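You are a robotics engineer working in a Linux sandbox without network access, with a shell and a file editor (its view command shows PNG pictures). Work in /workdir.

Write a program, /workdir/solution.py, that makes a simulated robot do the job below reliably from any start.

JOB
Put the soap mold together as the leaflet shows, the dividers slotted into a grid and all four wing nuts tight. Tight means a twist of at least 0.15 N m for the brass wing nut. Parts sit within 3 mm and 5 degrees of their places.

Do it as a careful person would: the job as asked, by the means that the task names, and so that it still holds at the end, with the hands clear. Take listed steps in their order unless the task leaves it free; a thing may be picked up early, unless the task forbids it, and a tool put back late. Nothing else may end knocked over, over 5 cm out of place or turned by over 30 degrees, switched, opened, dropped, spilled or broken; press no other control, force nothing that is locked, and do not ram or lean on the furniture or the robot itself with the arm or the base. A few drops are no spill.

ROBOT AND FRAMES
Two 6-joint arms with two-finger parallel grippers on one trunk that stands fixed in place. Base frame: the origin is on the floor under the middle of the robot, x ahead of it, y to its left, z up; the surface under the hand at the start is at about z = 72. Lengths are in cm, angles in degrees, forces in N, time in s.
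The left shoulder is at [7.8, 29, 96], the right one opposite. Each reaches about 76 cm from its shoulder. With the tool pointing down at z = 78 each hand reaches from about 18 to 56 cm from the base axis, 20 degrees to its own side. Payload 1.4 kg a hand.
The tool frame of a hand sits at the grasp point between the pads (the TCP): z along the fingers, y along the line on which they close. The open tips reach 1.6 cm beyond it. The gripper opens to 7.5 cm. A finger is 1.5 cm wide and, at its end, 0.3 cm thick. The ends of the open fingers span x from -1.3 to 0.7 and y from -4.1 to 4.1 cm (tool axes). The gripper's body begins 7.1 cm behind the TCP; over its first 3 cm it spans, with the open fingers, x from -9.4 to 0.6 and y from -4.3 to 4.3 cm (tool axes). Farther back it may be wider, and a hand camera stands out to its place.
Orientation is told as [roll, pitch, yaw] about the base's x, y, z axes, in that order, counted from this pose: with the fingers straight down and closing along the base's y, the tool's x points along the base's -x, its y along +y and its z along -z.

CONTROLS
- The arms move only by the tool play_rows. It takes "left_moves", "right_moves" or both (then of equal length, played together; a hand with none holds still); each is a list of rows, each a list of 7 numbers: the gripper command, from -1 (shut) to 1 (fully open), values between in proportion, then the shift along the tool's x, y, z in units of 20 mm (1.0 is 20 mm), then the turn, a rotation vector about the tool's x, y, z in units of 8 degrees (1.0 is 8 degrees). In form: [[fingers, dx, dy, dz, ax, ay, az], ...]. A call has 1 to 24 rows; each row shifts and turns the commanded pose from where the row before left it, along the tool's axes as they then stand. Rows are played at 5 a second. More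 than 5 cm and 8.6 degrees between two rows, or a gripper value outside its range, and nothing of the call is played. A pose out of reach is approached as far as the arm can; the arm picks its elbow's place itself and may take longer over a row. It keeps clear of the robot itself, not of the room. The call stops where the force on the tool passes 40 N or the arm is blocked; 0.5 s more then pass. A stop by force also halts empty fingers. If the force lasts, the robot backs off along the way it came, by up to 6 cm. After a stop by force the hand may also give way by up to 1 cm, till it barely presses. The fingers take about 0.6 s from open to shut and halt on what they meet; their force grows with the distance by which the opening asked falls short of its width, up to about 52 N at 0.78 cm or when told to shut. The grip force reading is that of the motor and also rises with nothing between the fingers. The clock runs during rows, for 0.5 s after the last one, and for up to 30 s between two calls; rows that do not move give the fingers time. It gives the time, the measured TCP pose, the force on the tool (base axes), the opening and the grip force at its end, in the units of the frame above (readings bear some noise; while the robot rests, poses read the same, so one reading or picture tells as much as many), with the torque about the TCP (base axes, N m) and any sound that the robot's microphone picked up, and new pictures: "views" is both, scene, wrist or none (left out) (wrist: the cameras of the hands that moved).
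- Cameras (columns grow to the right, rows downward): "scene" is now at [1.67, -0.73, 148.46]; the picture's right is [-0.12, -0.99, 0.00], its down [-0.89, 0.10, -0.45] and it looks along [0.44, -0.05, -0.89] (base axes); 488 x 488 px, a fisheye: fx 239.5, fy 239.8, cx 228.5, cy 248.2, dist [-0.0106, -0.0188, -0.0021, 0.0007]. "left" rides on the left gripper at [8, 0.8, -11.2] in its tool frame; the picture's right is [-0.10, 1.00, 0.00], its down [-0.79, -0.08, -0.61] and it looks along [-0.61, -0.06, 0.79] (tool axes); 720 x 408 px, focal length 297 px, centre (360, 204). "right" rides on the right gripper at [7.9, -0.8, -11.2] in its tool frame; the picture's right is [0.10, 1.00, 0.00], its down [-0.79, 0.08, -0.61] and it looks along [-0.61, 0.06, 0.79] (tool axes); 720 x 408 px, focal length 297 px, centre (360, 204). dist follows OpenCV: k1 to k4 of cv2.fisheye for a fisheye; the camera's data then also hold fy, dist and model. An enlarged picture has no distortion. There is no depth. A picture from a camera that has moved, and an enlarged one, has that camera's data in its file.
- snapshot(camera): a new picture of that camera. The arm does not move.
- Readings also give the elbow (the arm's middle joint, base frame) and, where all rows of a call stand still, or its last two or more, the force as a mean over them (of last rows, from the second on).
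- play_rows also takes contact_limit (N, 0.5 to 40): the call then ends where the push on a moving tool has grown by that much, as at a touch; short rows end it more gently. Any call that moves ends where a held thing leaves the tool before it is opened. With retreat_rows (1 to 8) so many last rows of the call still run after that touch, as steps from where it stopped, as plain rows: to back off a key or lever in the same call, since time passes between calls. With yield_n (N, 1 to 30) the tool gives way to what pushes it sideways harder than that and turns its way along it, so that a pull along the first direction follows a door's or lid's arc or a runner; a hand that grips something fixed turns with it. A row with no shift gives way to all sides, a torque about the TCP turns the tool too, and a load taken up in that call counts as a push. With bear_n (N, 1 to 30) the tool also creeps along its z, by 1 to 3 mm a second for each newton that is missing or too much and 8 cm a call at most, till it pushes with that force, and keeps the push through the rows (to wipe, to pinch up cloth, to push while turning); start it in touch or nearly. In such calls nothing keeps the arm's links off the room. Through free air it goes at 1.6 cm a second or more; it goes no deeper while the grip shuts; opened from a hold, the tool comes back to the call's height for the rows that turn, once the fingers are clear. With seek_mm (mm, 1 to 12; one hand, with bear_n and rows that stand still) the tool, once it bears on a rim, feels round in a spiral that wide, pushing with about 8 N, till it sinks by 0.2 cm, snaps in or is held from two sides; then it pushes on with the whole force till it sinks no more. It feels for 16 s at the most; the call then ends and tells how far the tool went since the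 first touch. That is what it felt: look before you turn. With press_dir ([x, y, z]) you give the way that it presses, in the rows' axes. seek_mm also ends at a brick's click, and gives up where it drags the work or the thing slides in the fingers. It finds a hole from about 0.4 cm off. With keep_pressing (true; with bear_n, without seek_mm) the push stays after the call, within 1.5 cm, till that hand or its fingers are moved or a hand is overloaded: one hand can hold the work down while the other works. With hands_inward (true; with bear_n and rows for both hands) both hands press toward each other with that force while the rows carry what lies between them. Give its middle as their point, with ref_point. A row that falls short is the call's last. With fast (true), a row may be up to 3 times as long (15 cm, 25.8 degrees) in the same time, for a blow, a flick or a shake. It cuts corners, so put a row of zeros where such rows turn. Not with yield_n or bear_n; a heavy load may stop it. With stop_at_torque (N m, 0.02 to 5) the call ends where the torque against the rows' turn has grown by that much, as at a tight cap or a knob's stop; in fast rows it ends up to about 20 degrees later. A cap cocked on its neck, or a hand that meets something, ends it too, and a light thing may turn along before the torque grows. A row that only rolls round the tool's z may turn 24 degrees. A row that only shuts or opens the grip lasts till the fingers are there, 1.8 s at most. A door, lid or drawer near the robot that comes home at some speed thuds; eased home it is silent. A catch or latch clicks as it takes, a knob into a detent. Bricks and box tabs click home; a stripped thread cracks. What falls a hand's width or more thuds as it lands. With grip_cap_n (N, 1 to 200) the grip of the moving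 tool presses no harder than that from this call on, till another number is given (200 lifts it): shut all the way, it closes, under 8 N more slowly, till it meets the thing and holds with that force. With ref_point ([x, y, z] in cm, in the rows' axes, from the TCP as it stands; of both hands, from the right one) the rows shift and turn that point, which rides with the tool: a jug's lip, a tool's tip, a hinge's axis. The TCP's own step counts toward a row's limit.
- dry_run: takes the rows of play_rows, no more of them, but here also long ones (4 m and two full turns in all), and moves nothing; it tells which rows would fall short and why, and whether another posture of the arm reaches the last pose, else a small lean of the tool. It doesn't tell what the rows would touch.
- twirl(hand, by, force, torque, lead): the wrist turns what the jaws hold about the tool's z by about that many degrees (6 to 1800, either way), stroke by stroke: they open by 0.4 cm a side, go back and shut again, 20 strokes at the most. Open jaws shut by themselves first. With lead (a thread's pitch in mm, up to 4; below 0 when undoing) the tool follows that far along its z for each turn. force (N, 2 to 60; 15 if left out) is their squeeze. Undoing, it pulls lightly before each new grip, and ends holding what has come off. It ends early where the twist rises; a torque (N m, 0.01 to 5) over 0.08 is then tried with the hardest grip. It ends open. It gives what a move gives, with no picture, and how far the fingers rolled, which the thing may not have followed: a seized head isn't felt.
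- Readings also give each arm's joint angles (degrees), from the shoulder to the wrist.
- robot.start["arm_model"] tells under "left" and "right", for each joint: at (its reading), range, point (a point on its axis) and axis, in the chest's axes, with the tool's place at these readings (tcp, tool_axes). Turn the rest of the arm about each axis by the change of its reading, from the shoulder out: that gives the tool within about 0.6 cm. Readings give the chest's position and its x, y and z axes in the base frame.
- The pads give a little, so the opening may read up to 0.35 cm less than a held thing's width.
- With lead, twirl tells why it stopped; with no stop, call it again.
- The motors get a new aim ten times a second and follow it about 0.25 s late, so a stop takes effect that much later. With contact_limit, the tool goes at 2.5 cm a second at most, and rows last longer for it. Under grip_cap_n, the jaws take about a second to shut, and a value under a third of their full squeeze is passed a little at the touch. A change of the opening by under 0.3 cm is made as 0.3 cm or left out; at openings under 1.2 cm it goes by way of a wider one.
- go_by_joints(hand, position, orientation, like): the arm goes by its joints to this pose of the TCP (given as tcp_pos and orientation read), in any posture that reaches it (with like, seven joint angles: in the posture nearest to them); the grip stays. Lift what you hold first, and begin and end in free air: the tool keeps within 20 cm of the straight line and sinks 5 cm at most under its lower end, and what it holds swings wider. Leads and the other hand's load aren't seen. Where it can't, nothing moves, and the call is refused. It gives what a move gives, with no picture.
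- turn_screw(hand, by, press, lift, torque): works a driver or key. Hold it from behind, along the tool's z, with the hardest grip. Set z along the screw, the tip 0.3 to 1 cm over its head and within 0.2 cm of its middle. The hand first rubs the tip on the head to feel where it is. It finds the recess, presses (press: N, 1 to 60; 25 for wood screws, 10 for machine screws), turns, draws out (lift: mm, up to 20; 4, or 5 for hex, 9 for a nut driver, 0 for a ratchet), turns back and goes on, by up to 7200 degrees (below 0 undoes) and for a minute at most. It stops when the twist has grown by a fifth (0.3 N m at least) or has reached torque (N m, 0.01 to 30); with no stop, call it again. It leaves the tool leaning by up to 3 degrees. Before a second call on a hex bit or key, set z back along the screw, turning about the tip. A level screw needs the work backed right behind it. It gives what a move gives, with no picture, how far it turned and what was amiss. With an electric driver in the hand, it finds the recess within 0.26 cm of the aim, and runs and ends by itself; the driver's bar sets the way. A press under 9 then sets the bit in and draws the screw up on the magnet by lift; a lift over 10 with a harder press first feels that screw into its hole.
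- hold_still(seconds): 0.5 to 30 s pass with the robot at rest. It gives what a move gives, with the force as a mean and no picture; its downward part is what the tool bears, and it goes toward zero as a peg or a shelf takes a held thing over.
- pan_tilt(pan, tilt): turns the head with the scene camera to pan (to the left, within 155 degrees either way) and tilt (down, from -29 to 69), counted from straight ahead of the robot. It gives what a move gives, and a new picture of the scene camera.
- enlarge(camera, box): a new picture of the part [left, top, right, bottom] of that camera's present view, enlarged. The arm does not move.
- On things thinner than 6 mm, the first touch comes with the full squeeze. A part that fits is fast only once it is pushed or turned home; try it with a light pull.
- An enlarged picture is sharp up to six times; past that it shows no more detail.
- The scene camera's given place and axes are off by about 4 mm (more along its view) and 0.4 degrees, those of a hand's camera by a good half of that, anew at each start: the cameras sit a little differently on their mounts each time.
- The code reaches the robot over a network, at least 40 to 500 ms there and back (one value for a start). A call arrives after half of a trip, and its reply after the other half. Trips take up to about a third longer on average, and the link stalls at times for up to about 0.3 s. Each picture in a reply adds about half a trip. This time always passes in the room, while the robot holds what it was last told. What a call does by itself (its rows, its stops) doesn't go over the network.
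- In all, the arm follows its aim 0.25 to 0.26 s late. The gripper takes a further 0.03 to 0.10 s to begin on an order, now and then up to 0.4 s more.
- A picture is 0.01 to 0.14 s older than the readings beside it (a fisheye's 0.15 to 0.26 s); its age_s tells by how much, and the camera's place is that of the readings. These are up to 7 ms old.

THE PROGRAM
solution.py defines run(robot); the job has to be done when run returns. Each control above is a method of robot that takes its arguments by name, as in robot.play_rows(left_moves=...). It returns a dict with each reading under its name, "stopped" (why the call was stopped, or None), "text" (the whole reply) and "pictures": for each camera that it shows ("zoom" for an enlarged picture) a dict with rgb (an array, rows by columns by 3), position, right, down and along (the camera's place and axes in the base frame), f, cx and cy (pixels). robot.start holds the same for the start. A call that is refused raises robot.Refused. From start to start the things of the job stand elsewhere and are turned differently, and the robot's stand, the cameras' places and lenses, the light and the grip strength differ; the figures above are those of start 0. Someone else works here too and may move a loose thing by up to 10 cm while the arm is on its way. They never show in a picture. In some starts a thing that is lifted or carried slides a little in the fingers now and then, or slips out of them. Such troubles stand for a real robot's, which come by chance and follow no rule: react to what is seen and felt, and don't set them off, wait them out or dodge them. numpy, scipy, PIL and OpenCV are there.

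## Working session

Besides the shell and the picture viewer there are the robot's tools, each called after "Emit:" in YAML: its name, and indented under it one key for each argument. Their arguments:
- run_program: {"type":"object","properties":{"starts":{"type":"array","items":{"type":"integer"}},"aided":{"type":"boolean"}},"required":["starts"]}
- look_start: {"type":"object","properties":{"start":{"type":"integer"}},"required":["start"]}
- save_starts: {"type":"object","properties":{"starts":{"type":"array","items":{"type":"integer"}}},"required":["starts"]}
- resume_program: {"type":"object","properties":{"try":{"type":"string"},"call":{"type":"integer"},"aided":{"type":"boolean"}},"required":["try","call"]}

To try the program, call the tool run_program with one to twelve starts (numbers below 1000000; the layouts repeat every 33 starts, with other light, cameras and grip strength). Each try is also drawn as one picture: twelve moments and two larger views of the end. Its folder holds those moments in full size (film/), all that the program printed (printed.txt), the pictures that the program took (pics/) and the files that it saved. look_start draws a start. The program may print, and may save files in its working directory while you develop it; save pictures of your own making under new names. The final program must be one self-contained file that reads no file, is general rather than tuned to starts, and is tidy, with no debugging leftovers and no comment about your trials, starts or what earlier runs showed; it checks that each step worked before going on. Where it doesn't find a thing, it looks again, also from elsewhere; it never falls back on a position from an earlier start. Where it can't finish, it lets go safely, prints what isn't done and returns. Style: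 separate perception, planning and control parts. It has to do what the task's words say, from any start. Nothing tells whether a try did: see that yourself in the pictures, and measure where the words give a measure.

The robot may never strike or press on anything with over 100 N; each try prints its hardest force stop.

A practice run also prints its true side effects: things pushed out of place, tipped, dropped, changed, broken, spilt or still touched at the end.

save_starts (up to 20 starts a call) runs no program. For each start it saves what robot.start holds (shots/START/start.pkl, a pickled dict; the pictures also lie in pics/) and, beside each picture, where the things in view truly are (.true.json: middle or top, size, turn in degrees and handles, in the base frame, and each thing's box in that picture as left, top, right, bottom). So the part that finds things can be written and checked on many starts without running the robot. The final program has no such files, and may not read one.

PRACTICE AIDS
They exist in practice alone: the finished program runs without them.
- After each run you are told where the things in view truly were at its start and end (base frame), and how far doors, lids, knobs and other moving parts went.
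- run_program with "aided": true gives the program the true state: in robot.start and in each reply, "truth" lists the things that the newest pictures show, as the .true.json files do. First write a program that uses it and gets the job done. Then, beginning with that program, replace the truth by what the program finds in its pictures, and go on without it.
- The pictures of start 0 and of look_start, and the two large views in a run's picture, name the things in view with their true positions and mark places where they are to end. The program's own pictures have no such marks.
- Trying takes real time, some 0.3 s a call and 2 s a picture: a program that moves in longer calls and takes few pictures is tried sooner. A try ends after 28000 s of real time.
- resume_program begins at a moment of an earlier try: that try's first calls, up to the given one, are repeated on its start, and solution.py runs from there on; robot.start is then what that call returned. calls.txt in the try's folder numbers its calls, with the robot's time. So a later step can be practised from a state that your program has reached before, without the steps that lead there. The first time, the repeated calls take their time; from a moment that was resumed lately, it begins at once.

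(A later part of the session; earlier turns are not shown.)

```bash
cd /workdir; sed -n 331,610p dev/src/e_plan.py
```

```text
        for outline in self.keep_free:
            free &= ~within(outline, points).any(-1)
        usable = np.nonzero(free.any(1))[0]
        chosen, apart = [], np.full(len(usable), 8.0)
        worth = np.minimum(room[usable], 3).mean(1) / 3 * free[usable].mean(1) ** 0.3
        while len(chosen) < min(len(usable), 45):
            chosen.append(usable[np.argmax(apart * worth)])
            apart = np.minimum(apart, np.linalg.norm(spots[usable] - spots[chosen[-1]], axis=1))
        rests, room = rests[chosen][free[chosen]], room[chosen][free[chosen]]
        return rests, shortage(room - 1.5, 1.5) * 0.5 + 1.5 * (rests[:, 2, 2] < 0.5)

    def _setting_down(self, arm, grasps, terrain):
        tools = resting_tools(self.kind, self.rests, grasps)
        toppling = np.outer(self.rests[:, 2, 2] > 0.9, [pinches(self.kind, grasp) for grasp in grasps])
        cost = np.zeros(toppling.shape)
        for some, opening in ((toppling, HUB_HEIGHT + 0.3), (~toppling, self.opening)):
            cost[some] = pose_cost(arm, terrain, tools[some], opening, (0, 3))
        return cost + self.cramped[:, None] + self.SET_DOWN

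    def _explore(self):
        """Works out what it costs to finish from each rest, and with each grasp in hand."""
        if self.rests is not None:
            return
        self.rests, self.cramped = self._free_rests()
        self.resting, self.holding = np.full(len(self.rests), np.inf), np.full_like(self.finish, np.inf)
        if self.kind.endswith("divider") or not len(self.rests):
            self.rests, self.cramped, self.resting = self.rests[:0], self.cramped[:0], self.resting[:0]
            return
        taking = np.array([pose_cost(arm, self.later, self.rests[:, None] @ self.grasps, self.opening + 0.6, (0, 3))
                           for arm in self.arms])
        leaving = taking + self.cramped[:, None] + self.SET_DOWN
        if self.kind == "nut" or self.later is not self.terrain:
            leaving = np.array([self._setting_down(arm, self.grasps, self.terrain) for arm in self.arms])
        taking += grasp_cost(self.kind, self.grasps, False)
        for _ in range(3):
            self.resting = (taking + np.minimum(self.finish, self.holding)[:, None]).min((0, 2))
            self.holding = (leaving + self.resting[:, None]).min(1)

    def _best_pick(self, onward, skews, skew_costs):
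        """The cheapest pick, given the cost of going on with each arm and grasp."""
        tools = level_pose(self.body) @ self.grasps
        pivots = carried(tools, GRIP_POINT[None])[:, 0]
        turns = Rotation.from_rotvec(skews).as_matrix()[:, None]
        askew = np.tile(tools, (len(skews), 1, 1, 1))
        askew[..., :3, :3] = turns @ tools[:, :3, :3]
        askew[..., :3, 3] = pivots + (turns @ (tools[:, :3, 3] - pivots)[..., None])[..., 0]
        base = onward[:, None] + skew_costs[:, None] + grasp_cost(self.kind, self.grasps, False)
        for arm, grasp in self.body.setbacks:
            base[self.arms.index(arm), :, np.abs(self.grasps - grasp).max((1, 2)) < 0.1] += 0.5
        guess = base + np.array([reach_cost(arm, askew, (0, 2)) for arm in self.arms])
        best, least = None, np.inf
        for index in np.argsort(guess, axis=None)[:1500]:
            a, s, g = np.unravel_index(index, guess.shape)
            if not guess[a, s, g] < least:
                break
            pick = Pick(self.arms[a], self.body, self.grasps[g], skews[s])
            cost = base[a, s, g] + pick.cost(self.terrain)
            if cost < least:
                best, least = pick, cost
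        return least, best

    def pick(self, clearing=False):
        """The cost of the whole route and its first pick; clearing says that the body is only to be put aside."""
        straight = np.zeros((1, 3)), np.zeros(1)
        cost, pick = (np.inf, None) if clearing else self._best_pick(self.finish, *straight)
        if cost > self.SET_DOWN:
            self._explore()
            cost, pick = self._best_pick(self.holding if clearing else np.minimum(self.finish, self.holding), *straight)
        if cost > 3 * self.SET_DOWN + 2:
            onward = self.holding + self.SET_DOWN * (self.kind == "nut")
            cost, pick = min((cost, pick), self._best_pick(onward, *skews_for(self.body)), key=lambda pair: pair[0])
        return cost, pick

    def place(self, arm, grasp, clearing=False):
        """Where to take the held body: its pose there, and whether that is a goal."""
        fitting = self._fitting(arm, grasp[None], 0.35)[:, 0] + (np.inf if clearing else 0)
        least = fitting.min(initial=np.inf)
        if least > self.SET_DOWN:
            self._explore()
            cost = self._setting_down(arm, grasp[None], self.terrain)[:, 0] + self.resting
            cost += 0.004 * np.linalg.norm(self.rests[:, :3, 3] - self.body.position, axis=1)
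            if cost.min(initial=np.inf) < least:
                return self.rests[cost.argmin()], False
        if not np.isfinite(least):
            raise Trouble(f"no place to take the {self.kind} to")
        return self.goals[fitting.argmin()], True


def within(outline, points):
    """Which points lie inside a convex outline, seen from above."""
    planes = ConvexHull(outline).equations
    return (points[..., :2] @ planes[:, :2].T + planes[:, 2] < 0).all(-1)


def grown(outline, margin):
    ring = margin * np.array([(np.cos(a), np.sin(a)) for a in np.arange(8) * np.pi / 4])
    return cv2.convexHull((outline[:, None] + ring).reshape(-1, 2).astype(np.float32))[:, 0]


# ---- feeling for a seat ----

class SeatSearch:
    """Guesses at how far a seat is from where the pictures put it; each tap that misses thins them out.

    A guess is a shift in x, y and z and a swing of the part's ends. Pictures are least sure along their line of
    sight, and the height at which taps land tells about that.
    """

    def __init__(self, sight, swings):
        draws = np.random.default_rng(0).standard_t(3, (600, 5)).clip(-7, 7)
        self.guesses = draws[:, :4] * (0.06, 0.06, 0.07, 0.04 * swings) + 0.11 * draws[:, 4:] * np.r_[sight, 0]
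        self.weights, self.heights, self.drifts = np.ones(len(draws)), [], []

    def _nearness(self, places, width):
        apart = places[..., None, :] - self.guesses
        return np.exp(-0.5 * ((np.hypot(apart[..., 0], apart[..., 1]) + np.abs(apart[..., 3])) / width) ** 2)

    @property
    def height(self):
        return float(np.median(self.heights + [0.0] * (len(self.heights) < 2)))

    @property
    def drift(self):
        """By how much taps tend to land off their aim."""
        return sum(self.drifts[-5:], np.zeros(4)) / (len(self.drifts[-5:]) + 0.7) * (1, 1, 0, 1)

    def aim(self):
        belief = self.weights
        if self.heights:
            belief = belief * (0.003 + np.exp(-0.5 * ((self.guesses[:, 2] - np.median(self.heights)) / 0.1) ** 2))
        nearness = self._nearness(self.guesses, 0.13) * belief
        best = nearness[nearness.sum(1).argmax()]
        aim = best @ self.guesses / best.sum()
        return np.r_[aim[:2], self.height, aim[3]] - self.drift

    def missed(self, aim, landing):
        self.weights = self.weights ** 0.98 * (1 - 0.65 * self._nearness(landing, 0.11))
        self.heights.append(landing[2])
        self.drifts.append(landing - aim)


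# ---- the screwing stroke ----

WOUND_BACK = 95 * DEG          # the last joint's angle at the start of a stroke


def turning_cost(arm, nuts, grasps, leeway=0.0):
    """How awkward it is to give nuts at some poses a good half turn."""
    tools = np.array([nuts @ flat(0, 0, 0, angle) @ grasps for angle in np.linspace(0, -190 * DEG, 5)])
    return (reach_cost(arm, tools, (0, 3), leeway) + 0.5 * stretch_cost(arm, tools)).max(0)


def stroke_start(arm, position):
    """The pose of a nut at which the hand on its hub has its wrist wound back."""
    poses = moved(SPINS, position)
    wrists = np.nan_to_num(arm.model.joints_for(poses @ HUB_GRASP)[:, 5])
    return poses[np.abs(wrists - WOUND_BACK).argmin()]


def stroke_cost(arm, position):
    return float(turning_cost(arm, stroke_start(arm, position), HUB_GRASP))


# ---- drawing the base within reach ----

def base_place_cost(arms, pose):
    """How awkward it is to reach all seats with the base at a pose."""
    cost = sum(min(stroke_cost(arm, apply(pose, seat[0][:3, 3])) for arm in arms) for seat in seats_of("nut"))
    for kind in HANDLING.keys() - {"nut"}:
        steady = GRASPS[kind][grasp_cost(kind, GRASPS[kind], True) < 0.3]
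        for seat in seats_of(kind):
            tools = (pose @ np.array(seat))[:, None] @ steady
            costs = [np.min(reach_cost(arm, tools, (0, HANDLING[kind].level + 1))
                            + grasp_cost(kind, steady, True)) for arm in arms]
            cost += min(costs) + 0.3 * min(max(costs), 1)
    return cost


def corridor(base, goal):
    """The ground that the base sweeps on its way to a goal."""
    return cv2.convexHull(np.vstack([footprint(base), footprint(Body("base", goal))]))[:, 0]


def in_the_way(things, base, goal):
    """The things that the base would push on its way, or that would lie too near it to be taken."""
    def blocks(body):
        near = {"nut": 3.5, "bar": 2.0}.get(body.kind, 0.7)
        zones = grown(corridor(base, goal), 0.6), grown(footprint(Body("base", goal)), near)
        return any(cv2.intersectConvexConvex(zone, footprint(body))[0] > 0.05 for zone in zones)
    return [body for body in things if body is not base and blocks(body)]


def stud_grasp(arm, terrain, base, goal):
    """The cost of drawing the base to a goal by the near stud on an arm's side, and the grasp in the base's axes."""
    options = []
    for tilt, yaw in itertools.product(np.arange(0, 46, 7.5) * DEG, np.array([0, -15, 15, -30]) * DEG * arm.side):
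        axes = turn(Z * yaw) @ turn(Y * -tilt) @ TOOL_DOWN
        grasp = frame(np.array([-STUD_X, arm.side * STUD_Y, STUD_TOP - 3.0]) - axes @ GRIP_POINT, axes)
        tools = np.array([blend(base.pose, goal, share) @ grasp for share in np.linspace(0, 1, 6)])
        options.append((pose_cost(arm, terrain, tools, 2.6, (0, 3)).max() + 0.5 * (tilt + abs(yaw)), grasp))
    return min(options, key=lambda option: option[0])


def base_goal(arms, things, base):
    """Where to draw the base, so that all seats can be reached and little has to be put aside first."""
    terrain = Terrain([body for body in things if body is not base])
    options = []
    for x, y in itertools.product(np.arange(32, 43, 2.0), base.position[1] + np.arange(-9, 10, 1.5)):
        goal = flat(x, y, TABLE_Z)
        kinds = [body.kind for body in in_the_way(things, base, goal)]
        burden = sum({"nut": 0.1, "bar": 1.0, "short wall": 1.0, "long wall": 1.2}.get(kind, 20) for kind in kinds)
        options.append((burden + 0.03 * length(goal[:3, 3] - base.position), x, y))
    best, least = None, np.inf
    for burden, x, y in sorted(options):
        goal = flat(x, y, TABLE_Z)
        if burden < least:
            burden += base_place_cost(arms, goal)
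        if burden < least:
            burden += 0.5 * sum(stud_grasp(arm, terrain, base, goal)[0] for arm in arms)
        if burden < least:
            best, least = goal, burden
    if best is None:
        raise Trouble("there is no way to draw the base within reach")
    return best


# ---- ways through the air ----

def joint_line(start, end, step=2.0 * DEG):
    return np.linspace(start, end, int(np.abs(end - start).max() / step) + 2)


def way_through_air(arm, terrain, goal):
    """Legs of joint angles that lead an arm, with its load, up, across and down to other joint angles."""
    load = apply(arm.hold, box_points(arm.load.shape, 1.2)) if arm.load else np.zeros((0, 3))
    opening = max(arm.width, arm.opening)

    def room(path):
        tools = np.array([arm.model.tool(joints) for joints in path])
        points = carried(tools, load)
        under = np.minimum(terrain.clearance(points), points[..., 2] - TABLE_Z).min(1, initial=3) - 0.2
        return np.min([terrain.room(tools, opening), under, tools[:, 2, 3] - TABLE_Z - 1.6,
                       3 * body_margin(np.array(path), arm.side)], 0)

    def raised(joints, height, back):
        """The way from some joint angles up to a height, drawing in toward the shoulder as far as is needed."""
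        tool = arm.model.tool(joints)
        inward = unit((SHOULDER * (1, arm.side, 1) - tool[:3, 3]) * (1, 1, 0))
        up = max(height - tool[2, 3], 0)
        for pull in back + np.array([0, 2, 4, 7, 11]):
            path = arm.model.joints_for(np.array([shifted(tool, (Z * up + inward * pull) * share)
                                                  for share in np.linspace(0, 1, int(up + abs(pull)) + 2)]))
            if joint_margin(path).min() > min(joint_margin(joints), 2 * DEG) - 1 * DEG:
                return path
        return np.array([joints, joints])

    options = []
    for height, back in ((0, 0), (81, 0), (85, 0), (88, 0), (91, 0), (95, 0), (100, 0), (88, 6), (94, 8), (102, 10),
                         (86, -5), (91, -5), (91, -10), (97, -10)):
        up, down = raised(arm.joints, height, back), raised(goal, height, back)[::-1]
        legs = up, joint_line(up[-1], down[0]), down
        first, across, last = (room(leg) for leg in legs)
        spare = min(first.min() - min(first[0], 0.3), last.min() - min(last[-1], 0.3), across.min() - 1.0)
        if spare > -0.15:
            return legs
        options.append((spare, legs))
    spare, legs = max(options, key=lambda option: option[0])
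    if spare < -1.0:
        raise Trouble(f"the {arm.hand} arm finds no free way")
    return legs
```

```bash
cd /workdir; cat dev/src/f_control.py dev/src/g_calib.py
```

```text
# ======================================================================================
# Control: moving the soft arms and looking through their cameras
# ======================================================================================

LAG = np.array([0.25, 0.3, 0.26, 0.21, 0.29, 0.31]) * DEG   # how far friction holds a joint behind its command
SHOULDER_LAG = 0.011 * DEG                                  # how that grows at the shoulder with each cm of reach
SCATTER = 0.12 * DEG                                        # how unevenly a joint comes to rest
BACKLASH = 0.08 * DEG
ROWS_PER_CALL = 24
OUT_OF_REACH = "a pose was out of reach"
JOINT_CHOICES = [np.array(choice) for choice in itertools.product((False, True), repeat=6)]


class Arm:
    """What is known of one arm: its readings, its command and what it holds."""

    def __init__(self, hand, reply):
        self.hand, self.side = hand, HANDS[hand]
        self.model = ArmModel(self.side)
        self.joints = read_joints(reply, hand)
        self.command = self.joints.copy()
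        self.drive = np.zeros(6)          # the way in which each joint was last driven, from -1 to 1
        self.slack = np.zeros(6)          # the side of its backlash on which each joint stands
        self.trim = np.eye(4)             # what the last look added to the model's tool pose
        self.picture, self.tint = reply["pictures"][hand], np.zeros(3)
        self.mount = inverse(Chain(self.joints, self.side).tool) @ told_pose(self.picture)
        self.width = self.opening = reply[hand + "_grip_width"]
        self.load = self.hold = None      # the held body, and its pose in the tool's axes
        self.settled_hold = None          # that pose as it was at the grip, or after the last plain slide

    @property
    def true_joints(self):
        return self.joints - BACKLASH * self.slack

    @property
    def tool(self):
        return self.trim @ self.model.tool(self.true_joints)

    @property
    def stretched(self):
        """An arm that is nearly straight goes on swaying for a while after a move."""
        return self.joints[2] < -42 * DEG

    @property
    def lag(self):
        reach = length((Chain(self.joints, self.side).tool[:3, 3] - SHOULDER * (1, self.side, 1))[:2])
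        return LAG + SHOULDER_LAG * reach * (np.arange(6) == 1)

    def joints_for(self, tools):
        return self.model.joints_for(inverse(self.trim) @ tools)

    def read(self, reply):
        joints = read_joints(reply, self.hand)
        self.slack = np.clip(self.slack + (joints - self.joints) / (2 * BACKLASH), -1, 1)
        self.joints, self.width = joints, reply[self.hand + "_grip_width"]
        if self.load:
            self.load.pose = self.tool @ self.hold

    def take_hold(self, body, hold):
        self.load, self.hold, self.settled_hold = body, hold, hold
        body.pose = self.tool @ hold

    def press_depth(self, newtons):
        """How far below what it touches the tool is to be led, to press with about that force."""
        return float(np.clip(newtons * Chain(self.joints, self.side).give(Z), 0.15, 1.2))

    def links(self):
        """The arm as it stands, for telling what it hides from the head camera."""
        places = apply(self.model.shoulder, Chain(self.joints + self.model.offsets, self.side).places)
        links = [Body("robot", frame(a, tool_axes(b - a, Y + 0.01 * X)), shape)
                 for a, b, shape in zip(places[1:], places[2:], ARM_LINKS)]
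        return links + [Body("robot", self.tool, CAMERA_STICK)]

    def row_to(self, command):
        step = inverse(Chain(self.command, self.side).tool) @ Chain(command, self.side).tool
        self.command = command
        fingers = np.clip(2 * self.opening / FULL_OPENING - 1, -1, 1)
        return [float(v) for v in (fingers, *step[:3, 3] / 2, *turn_of(step[:3, :3]) / (8 * DEG))]

    def commands_along(self, path):
        """Commands that lead the joints along a path, ahead of them by their friction."""
        commands, before, lag = [], self.joints, self.lag
        for joints in path:
            self.drive = np.clip(self.drive + (joints - before) / SCATTER, -1, 1)
            commands.append(joints + self.drive * lag)
            before = joints
        return commands

    def learn_command(self, moved):
        """After a move in free air the readings show where the command stands."""
        miss = self.joints + self.drive * self.lag - self.command
        self.command = self.command + miss * moved * np.where(np.abs(miss) > 4 * SCATTER, 0.85, 0.35)

    def best_step(self, goal, point, weights):
        """The joint turns that bring the tool nearest to a goal; a joint that turns also adds its scatter."""
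        tool = self.tool
        miss = twist_between(tool, goal)
        miss[:3] = apply(goal @ inverse(tool), point) - point
        miss = weights @ miss
        rates = weights @ Chain(self.true_joints + self.model.offsets, self.side).rates(
            apply(inverse(self.trim @ self.model.shoulder), point))
        best, least = None, np.inf
        for choice in JOINT_CHOICES:
            step = np.zeros(6)
            step[choice] = np.linalg.lstsq(rates[:, choice], miss, rcond=None)[0]
            cost = ((rates @ step - miss) ** 2).sum() + ((rates[:, choice] * SCATTER) ** 2).sum()
            if cost < least:
                best, least = step, cost
        return best, length(miss)


def spaced(side, waypoints, pace, degrees=7.5):
    """Joint angles through waypoints, a row apart at a pace in cm per row, easing in and out."""
    waypoints = np.array(waypoints)
    if np.isnan(waypoints).any():
        raise Trouble("a path leaves the arm's reach")
    dense = [waypoints[0]]
    for a, b in zip(waypoints, waypoints[1:]):
        dense += list(np.linspace(a, b, int(np.abs(b - a).max() / (4 * DEG)) + 2)[1:])
    tools = [Chain(joints, side).tool for joints in dense]
    steps = [twist_between(a, b) for a, b in zip(tools, tools[1:])]
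    times = np.cumsum([0] + [max(length(s[:3]) / pace, length(s[3:]) / (degrees * DEG), 1e-6) for s in steps])
    count = int(np.ceil(times[-1])) + (times[-1] > 3)
    speeds = np.ones(max(count, 1))
    if times[-1] > 3:
        speeds[[0, -1]] = 0.5
    moments = np.cumsum(speeds) / speeds.sum() * times[-1]
    return list(np.column_stack([np.interp(moments, times, column) for column in np.array(dense).T]))


class Rig:
    """The robot: two arms and the head camera."""

    HEAD_TILT = 58
    OVERVIEW = ([68, 175, 218, 325], [158, 175, 308, 325], [250, 175, 400, 325])

    def __init__(self, robot):
        self.robot, self.reply = robot, robot.start
        self.arms = [Arm(hand, robot.start) for hand in HANDS]
        self.head_error, self.tint, self.stop, self.pan = np.eye(4), np.zeros(3), None, 0
        self.fisheye = robot.start["pictures"]["scene"]

    def _read(self, reply):
        self.reply = reply
        for arm in self.arms:
            arm.read(reply)
        return reply

    def send(self, commands, **options):
        """Plays joint commands for one arm or both; tells whether they ran without a stop."""
        rows = {arm: [] for arm in commands}
        for i in range(max(len(path) for path in commands.values())):
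            goals = {arm: path[min(i, len(path) - 1)] for arm, path in commands.items()}
            steps = [twist_between(Chain(arm.command, arm.side).tool, Chain(goal, arm.side).tool)
                     for arm, goal in goals.items()]
            pieces = int(max(max(length(s[:3]) / 4.6, length(s[3:]) / (8.2 * DEG)) for s in steps)) + 1
            for arm, goal in goals.items():
                rows[arm] += [arm.row_to(joints) for joints in np.linspace(arm.command, goal, pieces + 1)[1:]]
        count = len(next(iter(rows.values())))
        for first in range(0, count, ROWS_PER_CALL):
            moves = {arm.hand + "_moves": rows[arm][first:first + ROWS_PER_CALL] for arm in commands}
            last = first + ROWS_PER_CALL >= count
            given = {key: value for key, value in options.items() if last or key != "views"}
            reply = self._read(self.robot.play_rows(**moves, **given))
            self.stop = reply["stopped"] or (OUT_OF_REACH if "out of reach" in reply["text"] else None)
            if self.stop:
                for arm in commands:
                    arm.command, arm.drive = arm.joints.copy(), np.zeros(6)
                return False
        return True

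    def follow(self, paths, free=True, **options):
        """Leads arms along paths of joint angles; free says that they touch nothing."""
        before = {arm: arm.joints for arm in paths}
        done = self.send({arm: arm.commands_along(path) for arm, path in paths.items()}, **options)
        if done and free:
            for arm in paths:
                arm.learn_command(np.abs(arm.joints - before[arm]) > 3 * SCATTER)
        return done

    def line_path(self, arm, goals, pace):
        """Joint angles along straight lines from where the tool is through some poses."""
        poses = [arm.tool]
        for goal in goals:
            start, twist = poses[-1], twist_between(poses[-1], goal)
            count = int(max(length(twist[:3]) / 1.5, length(twist[3:]) / (6 * DEG))) + 1
            poses += [blend(start, goal, (i + 1) / count) for i in range(count)]
        return spaced(arm.side, [arm.joints, *arm.joints_for(np.array(poses[1:]))], pace)

    def line(self, arm, *goals, pace=1.5, free=True, **options):
        return self.follow({arm: self.line_path(arm, goals, pace)}, free, **options)

    def nudge(self, arm, goal, point, tolerances, free=True):
        """Turns single joints to bring a point, given in the tool's axes, toward its place at a goal.

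        The tolerances are for shifts along and turns about three axes: along the pads, across them, and up.
        Tells False if there is nothing to gain.
        """
        across = unit(goal[:3, 1] * (1, 1, 0))
        weights = np.kron(np.eye(2), [np.cross(across, Z), across, Z]) / np.array(tolerances)[:, None]
        step, miss = arm.best_step(goal, apply(arm.tool, point), weights)
        if miss < 1.2 or not step.any():
            return False
        before, moved = arm.joints, step != 0
        arm.drive = np.where(moved, np.sign(step), 0.5 * arm.drive)
        backlash = moved * BACKLASH * (arm.drive - arm.slack)
        done = self.send({arm: [before + step + backlash + arm.drive * arm.lag]})
        if done and free:
            arm.learn_command(moved * np.where(np.abs(arm.joints - before) > SCATTER, 1, 0.7))
        return done

    def settle(self, arm, goal, point, tolerances, tries):
        for _ in range(tries):
            if not self.nudge(arm, goal, point, tolerances):
                break

    def press(self, arm, newtons):
        """Bears straight down from where the arm stands."""
        bend = Chain(arm.joints, arm.side).bend(-Z * newtons)
        arm.drive = np.sign(bend) * (np.abs(bend) > 0.7 * arm.lag)
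        return self.send({arm: [arm.joints + share * bend + arm.drive * arm.lag for share in (0.5, 1)]})

    def land(self, arm, tools, newtons):
        """Leads the tool through some poses, a row apart, and bears down at the last one."""
        path = arm.joints_for(np.array(tools))
        if np.isnan(path).any():
            raise Trouble("a path leaves the arm's reach")
        commands, bend = arm.commands_along(path), Chain(path[-1], arm.side).bend(-Z * newtons)
        return self.send({arm: commands + [commands[-1] + share * bend for share in (0.2, 0.6, 1)]})

    def pause(self, seconds):
        self._read(self.robot.hold_still(seconds=seconds))

    def set_opening(self, arms, opening, **options):
        """Opens the fingers to a width, or shuts them."""
        for arm in arms:
            arm.opening = opening
        self.send({arm: [arm.command] for arm in arms}, **options)

    # ---- cameras ----

    def hand_view(self, arm, picture=None):
        picture = picture or self.robot.snapshot(camera=arm.hand)["pictures"][arm.hand]
        return View(picture, arm.tool @ arm.mount, gripper_bodies(arm.tool, arm.width), tint=arm.tint)

    def close_view(self, arm, point, span):
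        """An enlarged picture of a hand's camera that shows a span in cm round a point."""
        whole = View(arm.picture, arm.tool @ arm.mount)
        pixel, depth = whole.project(point)
        half = np.clip(span * whole.f / depth / whole.size[1], 1 / 6, 0.9) * whole.size / 2
        middle = np.clip(pixel, half, whole.size - half)
        box = [int(v) for v in (*(middle - half), *(middle + half))]
        return self.hand_view(arm, self.robot.enlarge(camera=arm.hand, box=box)["pictures"]["zoom"])

    def aim_head(self, pan):
        self.pan = pan
        self.fisheye = self._read(self.robot.pan_tilt(pan=pan, tilt=self.HEAD_TILT))["pictures"]["scene"]

    def head_view(self, box):
        picture = self.robot.enlarge(camera="scene", box=[int(v) for v in box])["pictures"]["zoom"]
        return View(picture, self.head_error @ told_pose(picture),
                    [body for arm in self.arms for body in gripper_bodies(arm.tool, arm.width)],
                    [body for arm in self.arms for body in arm.links()], self.tint)

    def head_view_of(self, point, span):
        """An enlarged picture of the head camera that shows a span in cm round a point."""
        local = apply(inverse(self.head_error @ told_pose(self.fisheye)), point)
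        middle = unit(local[:2]) * angle_between(local, Z) * self.fisheye["f"] + (self.fisheye["cx"], self.fisheye["cy"])
        half = max(span / 2 / length(local) * self.fisheye["f"], 41)
        return self.head_view([*(middle - half), *(middle + half)])

    def overview(self):
        return [self.head_view(box) for box in self.OVERVIEW]


# ======================================================================================
# Calibration: what the cameras tell about the arms
# ======================================================================================

# Postures of the left arm, as joint angles in degrees.
PARKED = (71, 9, 7, -16, 0, -11)
TOUR = [(7, 19, 11, -30, 0, 78), (-4, 15, 24, -67, 0, 60), (12, 12, 24, -36, 0, 0), (10, 50, -38, -18, -31, -43),
        (-14, 48, -33, -10, 0, 0), (-14, 22, 2, -24, 0, -90), (-8, 12, 20, -45, 22, -70), (-28, 16, 14, -30, 0, 9)]
LOOKOUTS = [(12, 12, 24, -36, 0, 0), (40, 25, 0, -25, 0, 0), (-14, 48, -33, -10, 0, 0), (20, 48, -33, -25, 0, 0),
            (-28, 16, 14, -30, 0, 9), (-50, 5, 25, -30, 0, -40)]


def posture(degrees, side):
    return np.multiply(degrees, (side, 1, 1, 1, side, side)) * DEG


def calibrate_mount(arm, views):
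    """Finds the camera's place on the hand from the fingers, which alone stay sharp in the mean picture."""
    sideways = frame((0, 0, 300), turn(Y * np.pi / 2))
    mean = dict(views[0].picture, rgb=np.mean([view.rgb for view in views], 0))
    view = View(mean, sideways @ arm.mount)
    fingers = [Body("finger", sideways @ frame((0, side * arm.width / 2, 0)),
                    finger_shape(side, FINGER, FINGER_SECTIONS[:3])) for side in both(1)]
    match = fit([view], fingers, [Freedom([view], view.eye, spread_of(0.3, 0.2))], searches=2, gap=3.0)
    arm.mount = inverse(sideways) @ view.pose
    return match.quality()


def calibrate(rig, things, head_views):
    """Shows the table to both hand cameras in several postures and fits cameras, things and arm models."""
    sights = {arm: [] for arm in rig.arms}
    for place in TOUR:
        paths = {arm: spaced(arm.side, [arm.joints, posture(place, arm.side)], 3.5)
                 for arm in rig.arms}
        rig.follow({arm: path + path[-1:] for arm, path in paths.items()}, views="wrist")
        for arm in rig.arms:
            sights[arm].append((arm.true_joints, rig.hand_view(arm, rig.reply["pictures"][arm.hand])))
    targets = [body for body in things if body.kind not in ROUGH_KINDS]
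    for arm in rig.arms:
        calibrate_mount(arm, [view for _, view in sights[arm]])
        good = []
        for joints, view in sights[arm]:
            model = ArmModel.learnt(arm.side, [(q, v.pose @ inverse(arm.mount)) for q, v in good]) \
                if good else arm.model
            tool = model.tool(joints)
            view = View(view.picture, tool @ arm.mount, gripper_bodies(tool, arm.width))
            spread = spread_of(0.5, 1.5) if len(good) > 1 else spread_of(0.8, (2.5, 2.5, 4))
            match = fit([view], targets, [Freedom([view], tool[:3, 3], spread)], things, searches=3, gap=8.0)
            if match.quality() > 0.3 and match.support() > 50:
                good.append((joints, view))
        if len(good) < 4:
            raise Trouble(f"the {arm.hand} camera does not make out the kit")
        sights[arm] = good
    hand_views = [view for arm in rig.arms for _, view in sights[arm]]
    for _ in range(2):
        freedoms = [Freedom(head_views, head_views[0].eye, spread_of(0.5, 0.5))] \
            + [Freedom([view], view.eye, spread_of(0.5, 1.0)) for view in hand_views] \
            + [sliding(group, 0.5, 5 if group[0].kind == "nut" else 1) for group in rigid_groups(things)]
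        fit(head_views + hand_views, targets, freedoms, things, searches=0, gap=8.0)
    rig.head_error = head_views[0].pose @ inverse(head_views[0].told)
    rig.tint = rig.tint + tint_of(head_views, things)
    for arm in rig.arms:
        arm.tint = tint_of([view for _, view in sights[arm]], things)
        arm.model = ArmModel.learnt(arm.side, [(q, view.pose @ inverse(arm.mount)) for q, view in sights[arm]])
    return hand_views
```

```bash
cd /workdir; sed -n 1,300p dev/src/h_skills.py
```

```text
# ======================================================================================
# Control: taking, setting down and fitting parts
# ======================================================================================

HOVER = 0.5                  # how high a part is held over what it is to go into
TAPS, TAPS_PER_LOOK = 48, 8
THREAD, LEAD_IN = 0.1, 0.45  # the studs' pitch, and how far a nut sinks over a stud before its thread takes
TIGHT = 0.26                 # the twist, in N m, at which a nut is left
WING_ROOM = 4.6              # an opening at which the fingers pass round a nut's wings


class Astray(Trouble):
    """A thing is not where it was believed to be."""

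    def __init__(self, body, what):
        super().__init__(f"the {body.kind} {what}")
        self.body = body


class Bench:
    """What is known of the things on the table."""

    def __init__(self, things):
        self.things, self.fitted, self.tight = things, [], []
        self.base = next(body for body in things if body.kind == "base")

    def groups(self):
        """Bodies that move together."""
        mold = [self.base] + self.fitted
        return [mold] + rigid_groups([body for body in self.things if body not in mold])

    def loose(self, kind):
        return [body for body in self.things if body.kind == kind and body not in self.fitted]

    def free_seats(self, kind, base_pose=None):
        base_pose = self.base.pose if base_pose is None else base_pose
        taken = [apply(inverse(self.base.pose), body.position) for body in self.fitted if body.kind == kind]
        return [[base_pose @ pose for pose in seat] for seat in seats_of(kind)
                if all(length(seat[0][:2, 3] - place[:2]) > 1.5 for place in taken)]

    def terrain(self, *without):
        return Terrain([body for body in self.things if body not in without])


def clamped(hold, kind):
    """A part's pose in the tool's axes once the jaws have centred it and turned it square to themselves."""
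    normal = hold[:3, 2 if pinches(kind, inverse(hold)) else 1]
    aim = Y * np.sign(normal[1])
    hold = twisted(hold, np.r_[0, 0, 0, unit(np.cross(normal, aim)) * angle_between(normal, aim)], GRIP_POINT)
    return shifted(hold, -Y * apply(hold, Z * HUB_HEIGHT / 2 * (kind == "nut"))[1])


def play_of(load, tool, eye):
    """How a part may be off in the fingers. A nut is too small to show how far it is from the camera."""
    if load.kind == "nut":
        sight = tool_axes(apply(load.pose, Z) - eye, tool[:3, 1])
        return np.hstack([spread_of((0.25, 0.04, 0), 0, sight), spread_of(0, (2, 3, 5), tool[:3, :3])])
    shift, pitch = (0.15, 1.2) if load.kind == "green divider" else (0.3, 3.0)
    return spread_of((shift, 0.04, shift), (0.4, pitch, 0.4), tool[:3, :3])


def feet(body, pose=None):
    """The two ends of a part's lower edge."""
    reach = 0.0 if body.kind == "nut" else body.shape.high[0] - 1.0
    return apply(body.pose if pose is None else pose, [(x, 0, body.shape.low[2]) for x in both(reach)])


class Hands:
    """The robot's ways of handling parts, each checked by sight and by feel."""

    def __init__(self, rig, bench):
        self.rig, self.bench = rig, bench
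        self.views = []                   # the pictures of the last look
        self.origin = None                # the tool's pose when it took its load

    # ---- looking ----

    def look(self, arm, unsure=None, slack=(0.4, 3), wide=None, close=None):
        """Fits the hand, its load and the things near it to new pictures.

        A body that is unsure may be off by the slack, in cm and degrees. Wide is a point to show with the head
        camera too, close one to enlarge.
        """
        if arm.stretched:
            self.rig.pause(1.0)
        trim, hold, arm.trim = arm.trim, arm.hold, np.eye(4)
        if arm.load:
            arm.take_hold(arm.load, arm.settled_hold)
        self.views = [self.rig.hand_view(arm)] + ([self.rig.close_view(arm, close, 7)] if close is not None else [])
        riders = len(self.views)
        if wide is not None:
            self.views.append(self.rig.head_view_of(wide, 36))
        hand = Body("robot", arm.tool, PALM)
        movers = [hand] + self.views + self.bench.things
        before, outcomes = [mover.pose for mover in movers], []
        for doubt in (1, 3):
            set_poses(movers, before)
            match = self._match(arm, hand, riders, unsure, slack, doubt)
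            qualities = [match.quality(*some) for some in ([], [arm.load], [unsure]) if match.expected(*some) > 10] or [0]
            outcomes.append((np.mean(qualities) / doubt ** 0.15, match, [mover.pose for mover in movers]))
            if min(qualities) > 0.4:
                break
        _, match, poses = max(outcomes, key=lambda outcome: outcome[0])
        if match.quality() > 0.15:
            set_poses(movers, poses)
            trim = hand.pose @ inverse(arm.model.tool(arm.true_joints))
            hold = inverse(hand.pose) @ arm.load.pose if arm.load else None
        else:
            set_poses(movers, before)
        arm.trim, arm.hold = trim, hold
        if arm.load:
            slide = twist_between(arm.settled_hold, hold)
            if length(slide[:3]) > 0.4 or length(slide[3:]) > 4 * DEG:
                arm.take_hold(arm.load, hold)
        return match

    def _match(self, arm, hand, riders, unsure, slack, doubt):
        """Fits first the hand to the things round it, then its load, then all together.

        The first views ride on the hand. They say little about their own distance, which is left to the arm's model.
        """
        views, things, load = self.views, self.bench.things, [arm.load] if arm.load else []
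        groups = [[body for body in group if body is not arm.load] for group in self.bench.groups()]
        groups = [group for group in groups
                  if any(b.kind not in ROUGH_KINDS and length(b.position - hand.position) < 32 for b in group)]
        targets = [body for group in groups for body in group if body.kind not in ROUGH_KINDS]
        sight = tool_axes(hand.position - views[0].eye, hand.pose[:3, 1])
        main = [Freedom(views[:riders] + [hand] + load, hand.position, doubt * spread_of((0.25, 0.25, 0.03), 0.5, sight))]
        main += [freedom for group in groups if unsure in group for freedom in resting_freedoms(group, *slack)]
        main += [Freedom([view], view.eye, spread_of(0.15, 0.15)) for view in views[riders:]]
        others = [sliding(group, 0.15, 4 if group[0].kind == "nut" else 0.5) for group in groups if unsure not in group]
        fit(views, targets, main, things, searches=2 + (doubt > 1), gap=6.0)
        if load:
            main.append(Freedom(load, apply(hand.pose, GRIP_POINT),
                                play_of(arm.load, hand.pose, views[0].eye) * doubt ** 0.7))
            fit(views, load, main[-1:], things, searches=2, gap=4.0)
        return fit(views, load + targets, main + others, things, searches=0, gap=5.0)

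    def inspect(self, arm, body):
        """Finds out just how a body near the hand rests on the table."""
        believed, things = body.pose, self.bench.things
        if body.kind == "nut":
            quality = self.look(arm, body, (0.4, 10), close=body.position).quality(body)
            if quality < 0.4:
                others = [other for other in things if other is not body]
                spot = brass_near(self.views, apply(believed, 0.85 * Z), others)
                rival, nut = identify_nut(self.views, spot, others, 0.3)
                report("  identify", round(rival, 2), nut.pose[2, 2].round(2), nut.position - believed[:3, 3])
                if rival > quality:
                    quality, body.pose = rival, nut.pose
        else:
            quality = self.look(arm, body, (0.4, 2.5), wide=body.position).quality(body)
            group = next(group for group in self.bench.groups() if body in group)
            if quality > 0.6 * LEAST_QUALITY and find_lengthwise(self.views, group, body, things):
                report("  lengthwise", round(quality, 2), body.position - believed[:3, 3])
                quality = self.look(arm, body, (0.4, 2.5), wide=body.position).quality(body)
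        report("  inspect", round(quality, 2))
        if quality < LEAST_QUALITY:
            body.pose = believed
            raise Astray(body, "is not where it was")
        if body.kind.endswith("wall"):
            face_grooves(self.views, body, things)

    # ---- moving ----

    def _check(self, arm, done):
        if arm.load and (arm.width < 0.12 or "left the tool" in (self.rig.stop or "")):
            body, arm.load, arm.hold = arm.load, None, None
            raise Astray(body, "has slipped out of the fingers")
        if not done:
            raise Trouble(f"the {arm.hand} arm was stopped: {self.rig.stop}")

    def line(self, arm, *goals, **options):
        self._check(arm, self.rig.line(arm, *goals, **options))

    def _fly(self, arm, joints):
        for _ in range(3):
            legs = way_through_air(arm, self.bench.terrain(arm.load), joints)
            path = [step for leg, pace in zip(legs, (2.0, 3.0, 2.0)) if np.abs(leg[-1] - leg[0]).max() > 0.002
                    for step in spaced(arm.side, leg, pace)]
            done = not path or self.rig.follow({arm: path})
            if self.rig.stop != OUT_OF_REACH:
                break
        self._check(arm, done)

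    def park(self, arm):
        parked = posture(PARKED, arm.side)
        if np.abs(arm.joints - parked).max() > 5 * DEG:
            arm.trim = np.eye(4)
            self._fly(arm, parked)

    def travel(self, arm, tool, alone=True):
        """Takes a hand through the air to a pose, with the other arm out of the way."""
        for other in self.rig.arms:
            if other is not arm and alone:
                self.park(other)
        if length(arm.tool[:3, 3] - tool[:3, 3]) > 8:
            arm.trim = np.eye(4)
        self._fly(arm, arm.joints_for(tool))

    def back_off(self, arm, distance=3.5):
        """Draws the hand up from where it is, leaning toward its own axis as far as the reach asks."""
        tool = arm.tool
        for lean in (0.5, 1, 3):
            goal = shifted(tool, distance * unit(Z - lean * tool[:3, 2]))
            if joint_margin(arm.joints_for(goal)) > 0:
                break
        self.line(arm, goal)

    def let_go(self, arm, opening):
        arm.load = arm.hold = None
        self.rig.set_opening([arm], opening)

    # ---- taking and setting down ----

    def take(self, pick):
        """Takes a body and lifts it a little. Tells False if a look has shown that the pick must be planned anew."""
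        arm, body, rig = pick.arm, pick.body, self.rig
        arm.opening = pick.opening
        self.travel(arm, pick.before(pick.tool))
        planned, small = level_pose(body), body.kind == "nut"
        self.inspect(arm, body)
        report("take", arm.hand, body.kind, tw(planned, body.pose), "skew", pick.skew / DEG)
        change = twist_between(planned, level_pose(body))
        if length(change[:3]) > 1.0 or length(change[3:]) > 12 * DEG:
            return False
        tool = pick.tool
        self.line(arm, pick.before(tool), shifted(tool, Z * (0.15 if small else 0)), pace=1.0)
        if small:
            rig.settle(arm, tool, FINGER_TIP, [0.12, 0.25, 0.07] + [2 * DEG] * 3, 4)
        report("  down", (inverse(tool) @ arm.tool)[:3, 3], tw(tool, arm.tool)[2:])
        rig.set_opening([arm], 0, grip_cap_n=200)
        report("  shut", arm.width, (inverse(tool) @ arm.tool)[:3, 3])
        surplus = 0 if pick.skewed else arm.width - grip_width(body.kind, pick.grasp)
        if arm.width < 0.12 or not -0.4 < surplus < (0.05 if small else 0.4):
            self.let_go(arm, pick.opening)
            self.back_off(arm)
            raise Astray(body, "did not come to sit well in the fingers")
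        turned = twisted(body.pose, np.r_[0, 0, 0, pick.skew], apply(tool, GRIP_POINT))
        arm.take_hold(body, clamped(inverse(arm.tool) @ turned, body.kind))
        self.origin = arm.tool
        self.line(arm, shifted(arm.tool, Z * 2.0), pace=0.8)
        return True

    def touch_down(self, arm, tool):
        """Lowers the hand past a pose till it stays behind its command, because the load has met the table."""
        press = min(arm.press_depth(4), 0.5)
        for depth in press + np.array([0.1, 0.35, 0.6, 0.85]):
            self.line(arm, shifted(tool, -Z * depth), pace=0.3, free=False)
            report("  touch", round(depth, 2), round(arm.tool[2, 3] - tool[2, 3], 2), self.rig.reply[arm.hand + "_ft_force"])
            if arm.tool[2, 3] - (tool[2, 3] - depth) > max(0.6 * press, 0.2):
                return

    def set_down(self, arm, rest, grasp):
        """Sets the load down on the table and finds out how it has come to rest."""
        body = arm.load
        tool = resting_tools(body.kind, rest[None], grasp[None])[0, 0]
        self.travel(arm, shifted(tool, Z * 2.0))
        self.line(arm, shifted(tool, Z * 0.4), pace=0.8)
        self.touch_down(arm, tool)
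        report("  set", tw(tool, arm.tool))
        landed = body.pose
        if pinches(body.kind, grasp) and rest[2, 2] > 0.9:
            self.let_go(arm, arm.width + 0.7)
            away = -unit(tool[:3, 2] * (1, 1, 0))
            self.line(arm, shifted(arm.tool, 2.0 * away + 0.3 * Z), pace=0.4, free=False)
        else:
            self.let_go(arm, min(arm.width + 2.0, FULL_OPENING))
        self.back_off(arm)
        body.pose = shifted(rest, (landed[:3, 3] - rest[:3, 3]) * (1, 1, 0))
        planned = body.pose
        self.inspect(arm, body)
        report("  lies", tw(planned, body.pose))

    def put_back(self, arm):
        """Returns the load to where it was taken."""
        self.travel(arm, shifted(self.origin, Z * 2.5))
        self.line(arm, shifted(self.origin, Z * 0.4), pace=0.8)
        self.touch_down(arm, self.origin)
        self.let_go(arm, min(arm.width + 1.4, FULL_OPENING))
        self.back_off(arm)

    # ---- drawing the base ----

    def draw_base(self, goal):
        """Draws the base to a goal with both hands on its near studs."""
        rig, base = self.rig, self.bench.base
        grasps = {arm: stud_grasp(arm, self.bench.terrain(base), base, goal)[1] for arm in rig.arms}
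        for arm in rig.arms:
            self.park(arm)
        for arm, grasp in grasps.items():
            arm.opening = 2.6
            self.travel(arm, shifted(base.pose @ grasp, Z * 5), alone=False)
            if self.look(arm, base, (0.3, 1)).quality(base) < LEAST_QUALITY:
                raise Astray(base, "is not where it was")
        for arm, grasp in grasps.items():
            self.line(arm, shifted(base.pose @ grasp, Z * 4.5), base.pose @ grasp, pace=1.2)
        rig.set_opening(rig.arms, 0, grip_cap_n=200)
        report("studs", [arm.width for arm in rig.arms])
        if min(arm.width for arm in rig.arms) > 0.2:
```

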